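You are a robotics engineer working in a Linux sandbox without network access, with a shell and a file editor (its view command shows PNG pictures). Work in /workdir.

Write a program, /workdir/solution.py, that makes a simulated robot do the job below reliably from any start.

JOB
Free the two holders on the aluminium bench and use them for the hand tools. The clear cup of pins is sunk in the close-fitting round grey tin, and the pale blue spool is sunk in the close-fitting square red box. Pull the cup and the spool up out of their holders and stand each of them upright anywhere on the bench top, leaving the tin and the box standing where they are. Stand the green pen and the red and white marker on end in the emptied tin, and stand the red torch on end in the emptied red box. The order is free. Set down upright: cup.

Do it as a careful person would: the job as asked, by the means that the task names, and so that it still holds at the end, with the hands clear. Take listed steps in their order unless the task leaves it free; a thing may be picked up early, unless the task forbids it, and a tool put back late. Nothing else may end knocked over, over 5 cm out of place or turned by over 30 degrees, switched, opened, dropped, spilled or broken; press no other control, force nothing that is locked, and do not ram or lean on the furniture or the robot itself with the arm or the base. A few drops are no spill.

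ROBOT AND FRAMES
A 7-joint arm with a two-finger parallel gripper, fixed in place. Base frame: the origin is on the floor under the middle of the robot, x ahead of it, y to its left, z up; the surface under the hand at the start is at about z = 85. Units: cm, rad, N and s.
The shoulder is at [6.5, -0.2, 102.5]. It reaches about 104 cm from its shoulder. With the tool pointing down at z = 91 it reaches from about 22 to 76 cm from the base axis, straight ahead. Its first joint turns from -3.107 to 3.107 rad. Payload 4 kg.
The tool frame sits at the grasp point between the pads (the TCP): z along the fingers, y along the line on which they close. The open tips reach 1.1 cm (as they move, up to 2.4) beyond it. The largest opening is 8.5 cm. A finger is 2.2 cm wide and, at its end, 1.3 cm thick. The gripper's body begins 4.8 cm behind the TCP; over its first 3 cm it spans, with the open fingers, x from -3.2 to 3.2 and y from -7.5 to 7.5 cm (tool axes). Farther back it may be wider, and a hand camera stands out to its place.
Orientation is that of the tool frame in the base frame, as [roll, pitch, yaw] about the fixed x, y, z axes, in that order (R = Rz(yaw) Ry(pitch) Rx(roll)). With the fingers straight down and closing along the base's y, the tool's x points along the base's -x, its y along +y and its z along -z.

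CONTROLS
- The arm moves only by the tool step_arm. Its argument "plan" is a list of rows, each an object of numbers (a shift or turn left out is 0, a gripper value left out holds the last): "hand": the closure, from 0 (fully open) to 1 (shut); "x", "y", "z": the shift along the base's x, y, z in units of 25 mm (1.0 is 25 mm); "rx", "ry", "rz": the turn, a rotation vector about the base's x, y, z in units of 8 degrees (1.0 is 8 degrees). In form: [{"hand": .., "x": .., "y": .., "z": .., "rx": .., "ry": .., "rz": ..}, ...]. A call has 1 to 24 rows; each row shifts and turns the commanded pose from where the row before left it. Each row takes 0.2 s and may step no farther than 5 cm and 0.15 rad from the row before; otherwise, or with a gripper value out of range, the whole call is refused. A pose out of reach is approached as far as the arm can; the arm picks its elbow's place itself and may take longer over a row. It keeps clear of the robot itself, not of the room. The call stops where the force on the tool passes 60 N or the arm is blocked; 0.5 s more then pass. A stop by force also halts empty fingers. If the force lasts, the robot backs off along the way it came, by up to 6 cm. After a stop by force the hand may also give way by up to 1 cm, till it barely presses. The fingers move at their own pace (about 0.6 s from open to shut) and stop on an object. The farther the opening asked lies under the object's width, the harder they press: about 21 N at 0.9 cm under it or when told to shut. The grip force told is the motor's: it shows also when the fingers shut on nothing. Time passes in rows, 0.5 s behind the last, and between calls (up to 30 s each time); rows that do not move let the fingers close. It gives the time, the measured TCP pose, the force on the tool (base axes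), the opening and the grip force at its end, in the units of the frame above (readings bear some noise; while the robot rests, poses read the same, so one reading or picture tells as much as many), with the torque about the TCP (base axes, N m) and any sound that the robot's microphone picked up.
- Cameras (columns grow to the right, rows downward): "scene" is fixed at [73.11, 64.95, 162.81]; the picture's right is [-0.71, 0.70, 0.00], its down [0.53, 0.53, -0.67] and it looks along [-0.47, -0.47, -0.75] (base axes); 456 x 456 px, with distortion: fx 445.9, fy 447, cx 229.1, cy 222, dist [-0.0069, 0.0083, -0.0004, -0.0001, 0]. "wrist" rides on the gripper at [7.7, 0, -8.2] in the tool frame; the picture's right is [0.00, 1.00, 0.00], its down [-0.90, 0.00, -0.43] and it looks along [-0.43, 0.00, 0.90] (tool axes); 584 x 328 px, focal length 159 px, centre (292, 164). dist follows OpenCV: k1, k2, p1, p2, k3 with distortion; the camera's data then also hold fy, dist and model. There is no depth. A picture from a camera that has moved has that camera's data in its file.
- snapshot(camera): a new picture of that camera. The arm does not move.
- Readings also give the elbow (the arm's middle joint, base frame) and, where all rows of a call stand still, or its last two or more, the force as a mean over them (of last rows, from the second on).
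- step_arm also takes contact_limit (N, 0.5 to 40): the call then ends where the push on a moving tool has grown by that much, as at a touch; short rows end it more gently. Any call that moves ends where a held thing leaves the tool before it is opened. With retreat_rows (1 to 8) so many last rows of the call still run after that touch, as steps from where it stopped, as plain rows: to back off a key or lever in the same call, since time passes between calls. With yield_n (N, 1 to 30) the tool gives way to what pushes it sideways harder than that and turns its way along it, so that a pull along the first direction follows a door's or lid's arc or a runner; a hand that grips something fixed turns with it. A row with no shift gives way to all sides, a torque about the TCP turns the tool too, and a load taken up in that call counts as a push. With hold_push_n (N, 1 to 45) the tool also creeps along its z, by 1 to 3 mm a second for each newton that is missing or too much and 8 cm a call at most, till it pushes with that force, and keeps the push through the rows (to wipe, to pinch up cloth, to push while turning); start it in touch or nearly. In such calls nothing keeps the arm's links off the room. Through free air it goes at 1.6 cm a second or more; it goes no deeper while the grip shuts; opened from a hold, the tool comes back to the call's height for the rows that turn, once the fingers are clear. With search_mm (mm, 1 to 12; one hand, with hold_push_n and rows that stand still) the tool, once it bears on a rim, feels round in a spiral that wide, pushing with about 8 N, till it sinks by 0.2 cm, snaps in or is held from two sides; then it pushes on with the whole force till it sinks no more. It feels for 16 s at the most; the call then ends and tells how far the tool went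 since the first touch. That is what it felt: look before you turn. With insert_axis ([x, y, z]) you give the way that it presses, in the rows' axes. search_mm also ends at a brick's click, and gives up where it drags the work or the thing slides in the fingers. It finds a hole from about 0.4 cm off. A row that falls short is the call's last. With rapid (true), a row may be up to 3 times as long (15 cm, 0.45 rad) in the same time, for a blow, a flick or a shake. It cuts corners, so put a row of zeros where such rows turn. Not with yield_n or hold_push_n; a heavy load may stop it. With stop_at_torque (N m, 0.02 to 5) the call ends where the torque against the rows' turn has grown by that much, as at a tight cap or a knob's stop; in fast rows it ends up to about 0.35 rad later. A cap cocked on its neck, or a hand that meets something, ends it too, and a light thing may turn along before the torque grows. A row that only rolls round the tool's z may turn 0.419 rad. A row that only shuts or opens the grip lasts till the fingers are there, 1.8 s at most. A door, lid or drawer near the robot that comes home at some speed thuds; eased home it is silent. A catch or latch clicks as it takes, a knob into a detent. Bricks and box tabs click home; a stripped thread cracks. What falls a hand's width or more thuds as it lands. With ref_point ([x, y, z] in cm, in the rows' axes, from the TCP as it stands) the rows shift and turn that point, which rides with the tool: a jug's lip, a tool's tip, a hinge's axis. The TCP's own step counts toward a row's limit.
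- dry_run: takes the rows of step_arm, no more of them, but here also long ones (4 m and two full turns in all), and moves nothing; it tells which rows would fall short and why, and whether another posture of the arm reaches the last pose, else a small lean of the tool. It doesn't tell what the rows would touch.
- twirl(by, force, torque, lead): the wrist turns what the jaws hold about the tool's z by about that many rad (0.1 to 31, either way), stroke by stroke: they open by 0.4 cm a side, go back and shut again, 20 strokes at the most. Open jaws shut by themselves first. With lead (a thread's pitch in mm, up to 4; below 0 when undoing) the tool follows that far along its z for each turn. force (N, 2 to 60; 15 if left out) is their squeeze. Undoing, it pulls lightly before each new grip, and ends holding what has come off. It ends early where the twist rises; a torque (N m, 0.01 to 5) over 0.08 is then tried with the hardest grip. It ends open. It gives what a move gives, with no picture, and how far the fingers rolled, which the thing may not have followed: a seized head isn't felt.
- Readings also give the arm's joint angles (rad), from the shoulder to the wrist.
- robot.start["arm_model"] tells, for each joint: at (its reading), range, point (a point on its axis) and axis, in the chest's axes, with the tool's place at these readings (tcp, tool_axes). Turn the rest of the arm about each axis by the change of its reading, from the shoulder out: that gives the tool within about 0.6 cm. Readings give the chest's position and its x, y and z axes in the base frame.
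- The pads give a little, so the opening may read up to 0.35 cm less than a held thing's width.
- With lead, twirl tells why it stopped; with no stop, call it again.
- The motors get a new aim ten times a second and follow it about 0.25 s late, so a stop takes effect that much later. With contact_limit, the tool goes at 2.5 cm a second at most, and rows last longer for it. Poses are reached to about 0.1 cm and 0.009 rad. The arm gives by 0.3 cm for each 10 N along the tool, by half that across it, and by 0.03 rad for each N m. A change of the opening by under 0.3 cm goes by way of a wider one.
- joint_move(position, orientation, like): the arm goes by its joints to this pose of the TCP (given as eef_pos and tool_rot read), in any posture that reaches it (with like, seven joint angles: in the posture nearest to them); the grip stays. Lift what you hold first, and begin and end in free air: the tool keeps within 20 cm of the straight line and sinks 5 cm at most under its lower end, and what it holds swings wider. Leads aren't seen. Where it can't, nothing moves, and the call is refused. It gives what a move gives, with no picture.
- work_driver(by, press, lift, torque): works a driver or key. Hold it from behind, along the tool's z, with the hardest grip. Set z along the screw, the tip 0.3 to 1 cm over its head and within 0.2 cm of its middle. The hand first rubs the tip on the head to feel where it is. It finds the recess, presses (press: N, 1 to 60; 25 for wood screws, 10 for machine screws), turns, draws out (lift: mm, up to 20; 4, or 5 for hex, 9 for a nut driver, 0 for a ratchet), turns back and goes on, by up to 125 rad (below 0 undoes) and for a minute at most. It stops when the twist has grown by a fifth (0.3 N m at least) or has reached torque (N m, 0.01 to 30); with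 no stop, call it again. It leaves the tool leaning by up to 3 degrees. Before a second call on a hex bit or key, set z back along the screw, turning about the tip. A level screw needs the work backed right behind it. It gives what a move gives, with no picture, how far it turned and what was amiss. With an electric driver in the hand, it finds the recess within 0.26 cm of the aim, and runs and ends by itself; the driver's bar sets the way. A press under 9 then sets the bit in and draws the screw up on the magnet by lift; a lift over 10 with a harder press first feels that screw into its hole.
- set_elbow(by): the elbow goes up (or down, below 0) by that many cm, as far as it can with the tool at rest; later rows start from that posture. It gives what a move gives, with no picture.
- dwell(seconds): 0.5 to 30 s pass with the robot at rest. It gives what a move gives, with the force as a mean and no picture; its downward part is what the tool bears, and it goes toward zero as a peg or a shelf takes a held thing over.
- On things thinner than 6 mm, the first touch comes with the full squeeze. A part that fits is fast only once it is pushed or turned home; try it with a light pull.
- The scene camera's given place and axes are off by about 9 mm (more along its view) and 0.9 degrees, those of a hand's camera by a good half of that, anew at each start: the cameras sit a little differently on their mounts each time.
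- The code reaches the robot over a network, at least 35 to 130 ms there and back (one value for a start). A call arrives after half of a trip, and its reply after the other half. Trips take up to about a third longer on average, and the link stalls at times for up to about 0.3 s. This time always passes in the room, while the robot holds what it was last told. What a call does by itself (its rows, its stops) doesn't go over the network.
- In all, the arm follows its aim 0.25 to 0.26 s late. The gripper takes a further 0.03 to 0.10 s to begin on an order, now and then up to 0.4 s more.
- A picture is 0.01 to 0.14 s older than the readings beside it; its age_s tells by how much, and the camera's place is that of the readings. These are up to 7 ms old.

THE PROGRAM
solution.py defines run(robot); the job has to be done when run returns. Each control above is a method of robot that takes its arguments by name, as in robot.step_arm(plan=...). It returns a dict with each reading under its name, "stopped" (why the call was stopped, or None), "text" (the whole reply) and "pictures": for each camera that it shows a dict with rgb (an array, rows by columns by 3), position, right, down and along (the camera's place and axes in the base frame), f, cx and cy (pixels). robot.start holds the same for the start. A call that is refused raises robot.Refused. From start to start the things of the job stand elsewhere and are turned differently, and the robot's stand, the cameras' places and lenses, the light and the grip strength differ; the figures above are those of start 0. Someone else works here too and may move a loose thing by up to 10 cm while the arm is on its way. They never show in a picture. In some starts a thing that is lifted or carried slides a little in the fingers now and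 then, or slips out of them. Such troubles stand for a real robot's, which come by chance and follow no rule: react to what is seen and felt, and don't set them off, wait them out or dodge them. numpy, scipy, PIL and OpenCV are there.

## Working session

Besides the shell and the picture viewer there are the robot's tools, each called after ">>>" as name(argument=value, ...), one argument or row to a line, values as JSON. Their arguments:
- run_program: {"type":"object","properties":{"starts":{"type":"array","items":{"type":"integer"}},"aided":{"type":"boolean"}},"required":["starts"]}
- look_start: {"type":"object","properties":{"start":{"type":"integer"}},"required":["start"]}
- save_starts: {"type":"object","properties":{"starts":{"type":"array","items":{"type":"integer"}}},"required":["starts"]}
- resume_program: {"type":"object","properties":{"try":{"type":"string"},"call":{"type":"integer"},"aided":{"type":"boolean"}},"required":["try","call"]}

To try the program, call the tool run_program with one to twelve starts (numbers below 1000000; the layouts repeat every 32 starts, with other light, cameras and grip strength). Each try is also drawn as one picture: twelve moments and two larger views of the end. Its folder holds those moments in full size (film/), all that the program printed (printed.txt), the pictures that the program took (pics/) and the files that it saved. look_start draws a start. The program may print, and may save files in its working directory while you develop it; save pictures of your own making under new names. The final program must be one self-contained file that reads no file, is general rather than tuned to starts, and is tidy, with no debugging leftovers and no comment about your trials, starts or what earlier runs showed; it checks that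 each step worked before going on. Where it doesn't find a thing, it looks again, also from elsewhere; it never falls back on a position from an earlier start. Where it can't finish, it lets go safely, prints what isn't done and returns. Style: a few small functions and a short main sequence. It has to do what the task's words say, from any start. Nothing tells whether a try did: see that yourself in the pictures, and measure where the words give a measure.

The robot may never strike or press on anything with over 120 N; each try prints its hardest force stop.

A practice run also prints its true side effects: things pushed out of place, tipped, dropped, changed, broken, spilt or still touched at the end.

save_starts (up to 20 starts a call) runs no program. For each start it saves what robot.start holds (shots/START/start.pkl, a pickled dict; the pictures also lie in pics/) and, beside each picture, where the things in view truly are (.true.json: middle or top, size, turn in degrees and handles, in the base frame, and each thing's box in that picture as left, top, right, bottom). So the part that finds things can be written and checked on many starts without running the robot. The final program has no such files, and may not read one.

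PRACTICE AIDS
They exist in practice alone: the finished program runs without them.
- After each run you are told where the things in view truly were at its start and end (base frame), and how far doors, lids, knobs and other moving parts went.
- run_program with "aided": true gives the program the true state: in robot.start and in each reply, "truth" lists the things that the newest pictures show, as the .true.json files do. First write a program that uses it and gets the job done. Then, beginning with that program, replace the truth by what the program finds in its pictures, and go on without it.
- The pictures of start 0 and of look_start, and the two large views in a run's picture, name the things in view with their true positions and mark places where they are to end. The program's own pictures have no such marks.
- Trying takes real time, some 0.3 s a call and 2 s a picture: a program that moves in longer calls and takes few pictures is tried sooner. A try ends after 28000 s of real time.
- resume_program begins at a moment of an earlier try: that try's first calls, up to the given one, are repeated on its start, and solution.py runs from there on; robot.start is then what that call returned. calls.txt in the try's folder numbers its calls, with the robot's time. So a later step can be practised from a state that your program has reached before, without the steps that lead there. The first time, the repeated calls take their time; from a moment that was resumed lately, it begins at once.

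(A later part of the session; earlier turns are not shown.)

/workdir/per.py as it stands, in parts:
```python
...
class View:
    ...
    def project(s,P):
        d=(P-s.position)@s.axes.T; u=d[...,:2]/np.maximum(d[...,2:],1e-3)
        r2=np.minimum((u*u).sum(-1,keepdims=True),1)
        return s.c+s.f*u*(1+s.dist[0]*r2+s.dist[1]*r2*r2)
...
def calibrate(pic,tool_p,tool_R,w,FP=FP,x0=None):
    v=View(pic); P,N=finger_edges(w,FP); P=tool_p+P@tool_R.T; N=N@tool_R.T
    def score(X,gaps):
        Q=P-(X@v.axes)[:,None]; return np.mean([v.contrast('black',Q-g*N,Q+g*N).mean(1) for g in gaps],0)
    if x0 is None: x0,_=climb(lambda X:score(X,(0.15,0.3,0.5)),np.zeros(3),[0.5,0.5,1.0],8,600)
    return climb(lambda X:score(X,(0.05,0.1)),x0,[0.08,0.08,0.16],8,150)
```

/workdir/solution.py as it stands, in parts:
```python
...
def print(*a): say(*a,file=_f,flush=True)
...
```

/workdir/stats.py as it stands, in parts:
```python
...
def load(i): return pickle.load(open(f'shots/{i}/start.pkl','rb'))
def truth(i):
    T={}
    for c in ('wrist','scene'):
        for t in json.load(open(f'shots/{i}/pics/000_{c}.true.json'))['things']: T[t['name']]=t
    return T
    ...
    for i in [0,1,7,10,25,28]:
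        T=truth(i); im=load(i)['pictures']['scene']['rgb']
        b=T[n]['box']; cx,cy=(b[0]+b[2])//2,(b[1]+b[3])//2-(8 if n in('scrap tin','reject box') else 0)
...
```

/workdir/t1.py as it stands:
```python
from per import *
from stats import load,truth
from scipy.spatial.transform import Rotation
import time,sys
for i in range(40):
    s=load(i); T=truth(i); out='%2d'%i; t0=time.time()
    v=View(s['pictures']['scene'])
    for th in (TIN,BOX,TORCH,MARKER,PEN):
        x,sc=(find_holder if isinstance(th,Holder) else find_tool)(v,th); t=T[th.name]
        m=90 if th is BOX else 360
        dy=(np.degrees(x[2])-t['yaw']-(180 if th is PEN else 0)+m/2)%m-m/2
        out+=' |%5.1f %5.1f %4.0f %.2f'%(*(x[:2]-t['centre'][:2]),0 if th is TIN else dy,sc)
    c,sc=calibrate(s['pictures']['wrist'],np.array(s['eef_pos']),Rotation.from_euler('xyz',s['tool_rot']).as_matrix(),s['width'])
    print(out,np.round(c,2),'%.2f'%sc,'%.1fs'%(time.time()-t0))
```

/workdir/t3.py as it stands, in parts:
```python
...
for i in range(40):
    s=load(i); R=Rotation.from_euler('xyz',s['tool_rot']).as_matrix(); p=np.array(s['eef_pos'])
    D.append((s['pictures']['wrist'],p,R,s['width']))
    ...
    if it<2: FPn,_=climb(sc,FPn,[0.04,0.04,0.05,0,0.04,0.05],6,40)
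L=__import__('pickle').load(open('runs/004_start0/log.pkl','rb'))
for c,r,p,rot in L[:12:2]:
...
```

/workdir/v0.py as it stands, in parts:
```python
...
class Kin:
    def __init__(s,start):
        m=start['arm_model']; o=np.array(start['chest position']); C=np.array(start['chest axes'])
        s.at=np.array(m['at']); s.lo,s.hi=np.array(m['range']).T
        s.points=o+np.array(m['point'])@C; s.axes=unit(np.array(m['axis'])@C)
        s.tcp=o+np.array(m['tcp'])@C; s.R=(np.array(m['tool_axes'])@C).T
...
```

```bash
cd /workdir && python t1.py 2>&1 | cut -c1-170; python - <<'E'
from stats import *
for n,t in truth(0).items(): print(t)
E
```

```text
 0 | -1.0  -1.5    0 1.00 | -0.9  -2.0    2 0.37 | -1.0  -2.1    1 0.87 | -1.5  -1.4   -0 0.79 | -1.4  -1.7   -3 0.76 [ 0.17 -0.42 -0.48] 0.82 3.8s
 1 | -1.0   3.0    0 0.87 | -1.7   3.1   11 0.23 | -1.4   3.5    1 0.84 | -1.5   3.8   -1 0.85 | -2.1   4.2   -2 0.93 [-0.11  0.22 -0.37] 0.74 3.6s
 2 |  0.6  -1.0    0 0.85 | -0.2  -0.8   -1 0.28 |  0.5  -0.6    0 0.81 |  0.8  -1.2   -1 0.87 |  0.8  -0.6   -4 0.81 [ 0.13 -0.07 -0.1 ] 0.76 3.5s
 3 | -0.5  -1.0    0 0.90 | -0.4  -0.3   -1 0.22 | -0.4  -0.7    1 0.71 | -0.6  -1.0   -1 0.85 | -0.7  -0.7   -3 0.64 [-0.24 -0.19  1.01] 0.63 3.8s
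 4 | -0.8   1.0    0 0.97 |-15.4  55.7    1 0.33 | -1.3   0.5   -0 0.77 | -0.5   3.0   -1 0.73 | -1.5   2.5   -0 0.92 [-0.52 -0.41 -0.9 ] 0.77 3.9s
 5 |  1.0  -0.4    0 0.89 |  0.8  -0.4    4 0.37 |  0.5  -0.9    1 0.85 |  0.9  -0.3    0 0.82 |  0.6  -0.7    1 0.63 [-0.11 -0.07 -0.56] 0.86 4.2s
 6 | -2.5   1.2    0 0.99 | -2.0   2.3   15 0.19 | -2.3   1.2    2 0.82 | -3.2   1.6    0 0.85 | -2.8   1.2   -1 0.76 [-0.13  0.24  0.13] 0.88 3.7s
 7 | -0.7   1.8    0 0.92 | -0.4   1.8   -2 0.42 | -1.8   1.1   -1 0.72 | -0.4   2.3   -2 0.91 | -0.8   2.6    0 0.92 [-0.15 -0.42 -0.17] 0.75 3.8s
 8 | -1.5  -2.1    0 0.64 | -7.8   2.1   18 0.35 | -0.7  -1.5    1 0.68 | 45.5  -4.7  108 0.50 | -0.0  -2.3   -0 0.69 [-0.14  0.09 -0.74] 0.80 4.3s
 9 |  0.2   0.7    0 0.97 | -0.2   0.2   -1 0.34 | -0.0   1.0    1 0.90 |  0.1   0.3   -1 0.94 |  0.0   0.6   -1 0.86 [-0.34 -0.22 -0.46] 0.80 4.1s
10 | -0.2   0.7    0 0.89 |  0.1   1.0   -3 0.28 |  0.2   0.4    1 0.84 | -0.4   1.8    0 0.77 | -1.2   1.6    1 0.95 [-0.17 -0.32 -0.02] 0.85 3.4s
11 |  1.7  -2.5    0 1.00 |  2.8  -2.7   10 0.30 |  1.7  -3.2    1 0.67 |  1.6  -2.1   -1 0.83 |  1.4  -2.6    0 0.89 [-0.48  0.29  1.15] 0.67 4.0s
12 | -2.2  -1.1    0 0.99 | -2.5 -30.1    9 0.15 | -1.7  -0.9    2 0.78 | -2.7  -1.2    1 0.83 | -2.1  -1.2    1 0.86 [ 0.28 -0.35  0.13] 0.70 3.6s
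13 |  1.6  -1.1    0 0.88 |  1.5  -2.1   -0 0.34 |  2.1  -2.2   -1 0.79 |  1.5  -1.0   -1 0.82 |  1.6  -0.9    0 0.97 [ 0.36  0.26 -0.64] 0.78 3.7s
14 | -1.4  -0.7    0 0.93 | -1.6  -0.5   -2 0.46 | -1.7  -0.1    1 0.75 | -1.9  -0.6   -0 0.85 | -1.9  -0.4   -6 0.63 [ 0.14 -0.68 -0.28] 0.81 4.0s
15 |  1.9  -1.9    0 0.90 |  1.6  -1.8   -4 0.38 |  1.5  -1.7   -1 0.80 |  2.2  -1.4   -1 0.74 |  2.5  -1.9   -0 0.82 [-0.09 -0.24 -0.6 ] 0.78 4.1s
16 |  1.2  -2.1    0 0.91 |  1.8  -2.7    5 0.48 |  1.9  -3.1   -0 0.87 |  1.3  -2.0   -1 0.87 |  1.1  -1.5   -2 0.73 [-0.05  0.49 -0.69] 0.67 4.1s
17 | -3.0   2.5    0 0.70 | -2.1   2.9   -0 0.28 | -2.2   3.9    1 0.72 | -1.1   1.5    1 0.81 | -1.8   1.9   -2 0.82 [ 0.14 -0.1   0.11] 0.85 3.9s
18 | -0.2   0.5    0 0.97 |-21.4 -19.5   -3 0.16 | -0.3   1.2    0 0.66 |  0.5   0.2   -0 0.91 |  0.3   0.9   -1 0.86 [ 0.12  0.2  -0.6 ] 0.95 3.4s
19 | -0.9   0.3    0 0.81 | -5.7   2.2   32 0.26 | -0.8   0.3    0 0.56 | -0.5   0.1    0 0.83 | -0.4   0.3   -1 0.86 [ 0.14 -0.17  0.23] 0.83 4.0s
20 |  0.6   0.5    0 0.95 |  1.1   0.5    1 0.66 |  0.6   0.9   -1 0.86 |  0.8   0.3   -1 0.86 |  0.6   0.6   -0 0.94 [-0.18 -0.23 -0.24] 0.94 3.6s
21 |  0.8  -0.8    0 0.98 |  1.0  -0.1    1 0.22 |  0.7  -0.5    0 0.68 |  0.4  -0.2    0 0.84 |  0.4  -0.4   -4 0.71 [-0.53  0.57  0.46] 0.84 3.1s
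22 | -0.5  -0.8    0 1.00 | -0.3  -0.9    5 0.27 | -0.9  -0.4    1 0.77 | -0.4  -0.9    1 0.78 | -0.3  -0.8   -1 0.84 [-0.32 -0.09  1.42] 0.76 3.4s
23 |  0.5  -0.0    0 0.89 |  1.1  -0.2    3 0.54 |  0.3  -0.2    1 0.65 |  0.3   0.2    0 0.79 |  0.0  -0.3    1 0.80 [-0.3   0.26  0.09] 0.74 3.6s
24 | -2.1  -0.3    0 1.00 |-10.3  52.7   -0 0.29 | -2.2  -0.9    1 0.76 | -2.6  -0.0    1 0.80 | -2.3   0.3    0 0.88 [ 0.43  0.34 -0.68] 0.93 3.3s
25 | -0.5  -1.6    0 0.90 | -0.6  -2.0   -1 0.24 | -0.0  -1.5    2 0.77 | -0.5  -1.7    0 0.90 | -0.5  -2.0   -2 0.80 [ 0.35 -1.04 -0.37] 0.77 3.4s
26 | -0.8  -2.1    0 0.92 |  0.2  -1.8    2 0.32 | -0.7  -2.2    0 0.69 | -0.7  -1.8    1 0.86 | -0.7  -2.0   -0 0.83 [-0.27 -0.01 -0.15] 0.73 3.7s
27 |  0.6   1.6    0 0.97 |  0.2   1.0    0 0.29 |  0.4   1.5    1 0.64 |  1.2   0.9    0 0.78 |  1.3   1.7   -3 0.74 [-0.11  0.04 -0.03] 0.84 4.3s
28 |  1.6   1.1    0 0.69 |  0.7   1.1    1 0.19 |  2.2   1.8    1 0.72 |  1.9   1.7    1 0.93 |  1.6   1.4   -1 0.87 [-0.1  -0.04  0.72] 0.79 3.8s
29 | -2.1  -0.9    0 1.00 | -7.8   4.6   -3 0.28 | -2.7  -0.6    0 0.59 | -1.7  -0.6   -2 0.85 | -2.4  -0.5   -1 0.93 [ 0.2  -0.31  0.31] 0.75 3.7s
30 |  3.2  -0.8    0 0.70 |  1.3   0.1    0 0.22 |  3.4   0.1    1 0.55 |  3.8  -1.3   -0 0.83 |  3.0  -0.9    1 0.81 [-0.08 -0.65  0.12] 0.75 3.2s
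31 |  1.1   0.5    0 0.96 |  1.1   0.1   -1 0.31 |  1.1   0.4    1 0.73 |  1.0   0.0   -0 0.81 |  1.1   0.4    1 0.82 [ 0.1  -0.26  0.62] 0.89 3.3s
32 | -0.1   0.9    0 1.00 | -5.8   6.4   -5 0.25 | -1.5   1.4    1 0.62 | -0.1   1.0   -1 0.84 | -0.1   1.1    0 0.88 [-0.29 -0.34  0.98] 0.86 3.4s
33 |  1.0  -1.2    0 0.90 |-22.7  -7.9  -18 0.16 |  0.9  -1.0    1 0.80 |  0.6  -0.6    1 0.90 |  0.6  -1.0    0 0.86 [ 0.33 -0.32 -0.28] 0.70 3.2s
34 | -0.3   2.0    0 0.97 | -0.6   1.7   -5 0.48 | -0.1   2.6    1 0.63 | -0.4   1.2   -2 0.86 |  0.4   1.6   -0 0.91 [ 0.19 -0.1  -0.95] 0.79 4.1s
35 |  0.7   0.5    0 0.89 |  1.0   0.6    0 0.37 |  0.8   0.2    1 0.73 |  0.5   0.3   -1 0.87 |  0.3   0.6   -4 0.60 [0.25 0.01 0.41] 0.70 3.3s
36 |  0.8   0.6    0 0.83 |  0.2   0.3   -0 0.27 |  0.3   0.5    0 0.72 |  1.0   1.7   -2 0.84 |  0.6   1.4    0 0.94 [-0.44 -0.02  0.01] 0.76 3.8s
37 | -0.6   0.3    0 0.66 | -4.9   2.7   24 0.30 | -1.0   1.4    1 0.62 | -0.0  -0.7   -0 0.86 |  0.6  -0.5   -0 0.86 [ 0.07 -0.38  0.27] 0.86 3.6s
38 | -1.1  -1.3    0 0.91 | -1.3  -1.0    8 0.23 | -1.3  -1.2    1 0.88 | -1.6  -1.1   -0 0.86 | -1.9  -1.3   -2 0.76 [-0.56 -0.01 -0.44] 0.83 3.3s
39 |  1.7   3.2    0 0.85 |  1.5   2.9   -3 0.35 |  2.2   4.1   -0 0.64 |  2.1   2.7    0 0.80 |  1.9   2.5   -1 0.75 [-0.42 -0.15  0.1 ] 0.84 4.2s
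{'name': 'pin cup', 'centre': [33.6, 37.1, 89.7], 'size': [6.2, 6.0, 8.5], 'yaw': -45.0, 'tilt': 0, 'foot_top_z': [85.4, 93.9], 'box': [256, 257, 289, 292]}
{'name': 'aluminium bench top', 'top': [47.0, 36.9, 85.0], 'size': [120.7, 75.7], 'yaw': -45.0}
{'name': 'sleeving spool', 'centre': [49.1, 31.5, 90.1], 'size': [6.8, 6.8, 9.5], 'yaw': -45.0, 'tilt': 0, 'foot_top_z': [85.4, 94.9], 'box': [169, 283, 210, 330]}
{'name': 'marker pen', 'centre': [16.0, 47.5, 85.9], 'size': [13.5, 2.0, 1.8], 'yaw': 16.0, 'tilt': 0, 'foot_top_z': [85.0, 86.8], 'box': [347, 248, 376, 300]}
{'name': 'scrap tin', 'centre': [33.6, 37.1, 88.5], 'size': [7.6, 7.4, 7.0], 'yaw': -45.0, 'tilt': 0, 'foot_top_z': [85.0, 92.0], 'box': [251, 262, 291, 311]}
{'name': 'pen', 'centre': [2.0, 40.2, 85.5], 'size': [14.2, 1.2, 1.0], 'yaw': 68.0, 'tilt': 0, 'foot_top_z': [85.0, 86.0], 'box': [352, 199, 389, 243]}
{'name': 'torch', 'centre': [55.6, 7.7, 87.2], 'size': [16.7, 4.4, 4.4], 'yaw': -169.0, 'tilt': 0, 'foot_top_z': [85.0, 89.4], 'handles': [[57.8, 8.2, 86.8]], 'box': [58, 233, 126, 301]}
{'name': 'reject box', 'centre': [49.1, 31.5, 87.9], 'size': [7.8, 7.8, 5.7], 'yaw': -45.0, 'tilt': 0, 'foot_top_z': [85.0, 90.7], 'box': [167, 293, 213, 345]}
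{'name': 'hopper lid', 'centre': [16.8, 68.2, 99.0], 'handles': [[10.8, 62.2, 99.0]], 'moves': 'turns', 'axis': [-0.71, 0.71, 0.0], 'pivot': [22.9, 74.3, 99.0], 'now': -0.0, 'shut_open': [0.0, 112.0], 'box': [447, 262, 464, 308]}
```

View /workdir/start0/pics/000_scene.png

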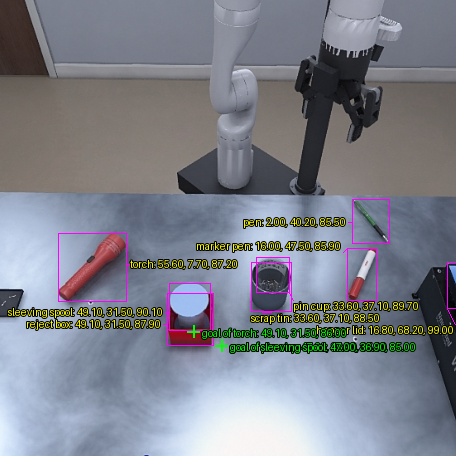

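View /workdir/start0/pics/000_wrist.png

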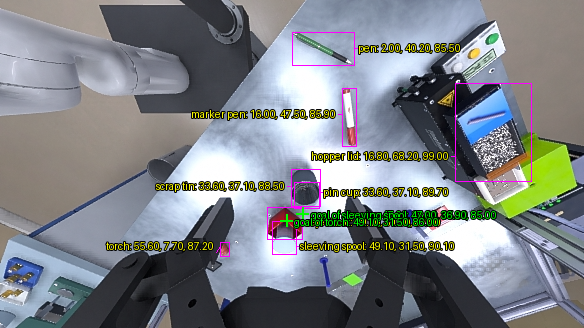

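```bash
cd /workdir && cat > z1.py <<'E'
from per import *
from stats import load,truth
rows=[]
for i in [0,3,4,6,8,12,18,19,24,29,33,37]:
    s=load(i); T=truth(i); v=View(s['pictures']['scene'])
    b=T['reject box']['box']; c=((b[0]+b[2])/2,(b[1]+b[3])/2-5)
    cr=lambda im: cv2.resize(cv2.getRectSubPix(im,(80,80),c),(160,160),interpolation=cv2.INTER_CUBIC)
    g=lambda m: np.repeat((cr(v.maps[m].astype(np.float32)).clip(0,1)*255).astype(np.uint8)[...,None],3,2)
    rows.append(np.hstack([cr(v.rgb),g('red'),g('crimson')]))
cv2.imwrite('pics/z.png',np.vstack([np.hstack(rows[i:i+3]) for i in range(0,12,3)])[:,:,::-1])
E
python z1.py; ls runs/004_start0 runs/004_start0/pics
```

```text
runs/004_start0:
calls.txt
film
film.png
log.pkl
pics
printed.txt
solution.py

runs/004_start0/pics:
000_scene.json
000_scene.png
000_wrist.json
000_wrist.png
001_wrist.json
001_wrist.png
003_wrist.json
003_wrist.png
005_wrist.json
005_wrist.png
009_wrist.json
009_wrist.png
011_wrist.json
011_wrist.png
015_wrist.json
015_wrist.png
017_wrist.json
017_wrist.png
021_wrist.json
021_wrist.png
023_wrist.json
023_wrist.png
026_wrist.json
026_wrist.png
029_wrist.json
029_wrist.png
034_wrist.json
034_wrist.png
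036_wrist.json
036_wrist.png
038_wrist.json
038_wrist.png
040_wrist.json
040_wrist.png
041_scene.json
041_scene.png
```

View /workdir/pics/z.png

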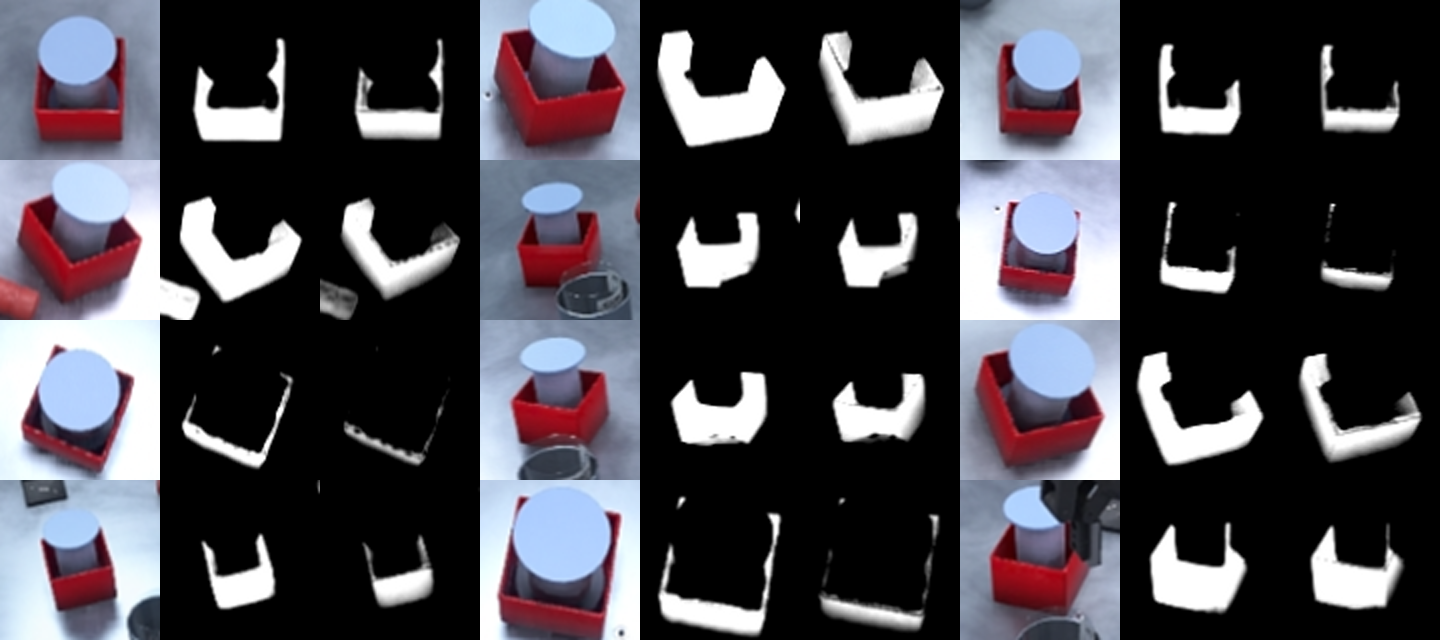

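```bash
cd /workdir && cat > z2.py <<'E'
from per import *
import pickle
from scipy.spatial.transform import Rotation
L=pickle.load(open('runs/004_start0/log.pkl','rb'))
def tip(w): return np.interp(w,[2.1,4.25,6.1,8.5],[2.42,2.2,1.88,1.07])
from stats import load
s=load(0); print(s['arm_model']['range'],[load(i)['eef_pos'] for i in range(0,40,5)])
sh,_=calibrate(s['pictures']['wrist'],np.array(s['eef_pos']),Rotation.from_euler('xyz',s['tool_rot']).as_matrix(),s['width'],np.array([0.94,1.1,0.79,0,0.945,0]))
print(sh)
ims=[]
for k,(cam,r,p,e) in enumerate(L):
    if cam!='wrist': continue
    im=r['pictures']['wrist']['rgb'].copy(); cv2.putText(im,str(k),(3,14),0,0.5,(255,255,0),1); ims.append(im)
print(len(ims))
ims=ims[:16]
cv2.imwrite('pics/z.png',cv2.resize(np.vstack([np.hstack(ims[i:i+4]) for i in range(0,16,4)]),None,fx=0.75,fy=0.75,interpolation=cv2.INTER_AREA)[:,:,::-1])
E
python z2.py; grep -n "grip" runs/004_start0/printed.txt | cut -c1-90
```

```text
[[-3.05433, 3.05433], [-2.19911, 2.19911], [-3.05433, 3.05433], [0.03491, 2.53073], [-3.05433, 3.05433], [-2.04204, 2.04204], [-3.05433, 3.05433]] [[17.41, 33.34, 116.95], [42.18, 18.31, 111.11], [12.16, 35.6, 111.1], [36.74, 8.24, 113.53], [37.59, -2.58, 119.6], [12.3, 35.57, 116.04], [34.65, 14.63, 116.91], [28.1, 24.96, 119.63]]
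[ 0.18177929 -0.42504825 -0.52092883]
15Traceback (most recent call last):
  File "/workdir/z2.py", line 16, in <module>
    cv2.imwrite('pics/z.png',cv2.resize(np.vstack([np.hstack(ims[i:i+4]) for i in range(0,16,4)]),None,fx=0.75,fy=0.75,interpolation=cv2.INTER_AREA)[:,:,::-1])
                                        ~~~~~~~~~^^^^^^^^^^^^^^^^^^^^^^^^^^^^^^^^^^^^^^^^^^^^^^^^
    return _nx.concatenate(arrs, 0, dtype=dtype, casting=casting)
           ~~~~~~~~~~~~~~~^^^^^^^^^^^^^^^^^^^^^^^^^^^^^^^^^^^^^^^
ValueError: all the input array dimensions except for the concatenation axis must match exactly, but along dimension 1, the array at index 0 has size 2336 and the array at index 3 has size 1752
```

View /workdir/pics/z.png

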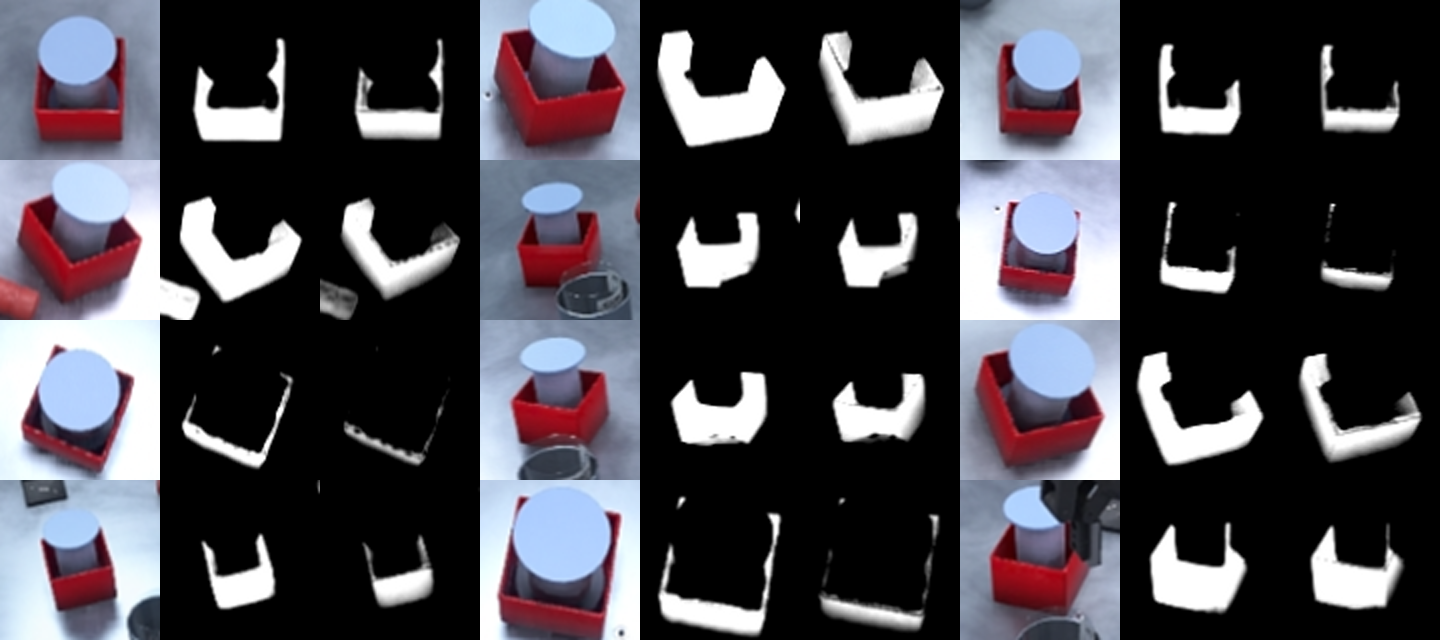

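```bash
cd /workdir && cat > z2.py <<'E'
from per import *
import pickle
from scipy.spatial.transform import Rotation
L=pickle.load(open('runs/004_start0/log.pkl','rb'))
def tip(w): return np.interp(w,[2.1,4.25,6.1,8.5],[2.42,2.2,1.88,1.07])
sh=np.array([0.18,-0.425,-0.52])
ims=[]
import re
for k,(cam,r,p,e) in enumerate(L):
    if cam!='wrist': continue
    ims.append((r['pictures']['wrist'],np.array(p),Rotation.from_euler('xyz',e).as_matrix()))
out=[]
for i,w in [(0,8.5),(2,6.15),(6,8.5),(9,5.5),(10,2.95),(11,2.95)]:
    pic,p,R=ims[i]; v=View(pic,sh); im=pic['rgb'].copy()
    t=tip(w)
    for k in (-1,1):
        for part in ([(1.2,w/2-0.15,t+0.1),(1.2,w/2+1.1,t+0.1),(-1.2,w/2-0.15,t+0.1),(-1.2,w/2-0.15,t-4),(1.4,w/2+1.8,t-3.5)],
                     [(2.0,w/2-0.3,t-3.6),(1.6,w/2+2.6,t-3.6),(2,w/4+4.8,-5),(-2,w/2-0.3,t-3.6),(-2,0,-5),(2,0.8,-5)],[(3.3,0,-4.7),(3.3,4,-4.7),(0,0,-4.7),(0,4,-4.7)]):
            uv=v.project(p+(np.array(part)*[1,k,1])@R.T)
            cv2.polylines(im,[cv2.convexHull(uv.astype(np.int32))],True,(255,255,0),1)
    out.append(im)
cv2.imwrite('pics/z.png',np.vstack([np.hstack(out[i:i+2]) for i in range(0,6,2)])[:,:,::-1])
E
python z2.py
```

```text
(no output)
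```

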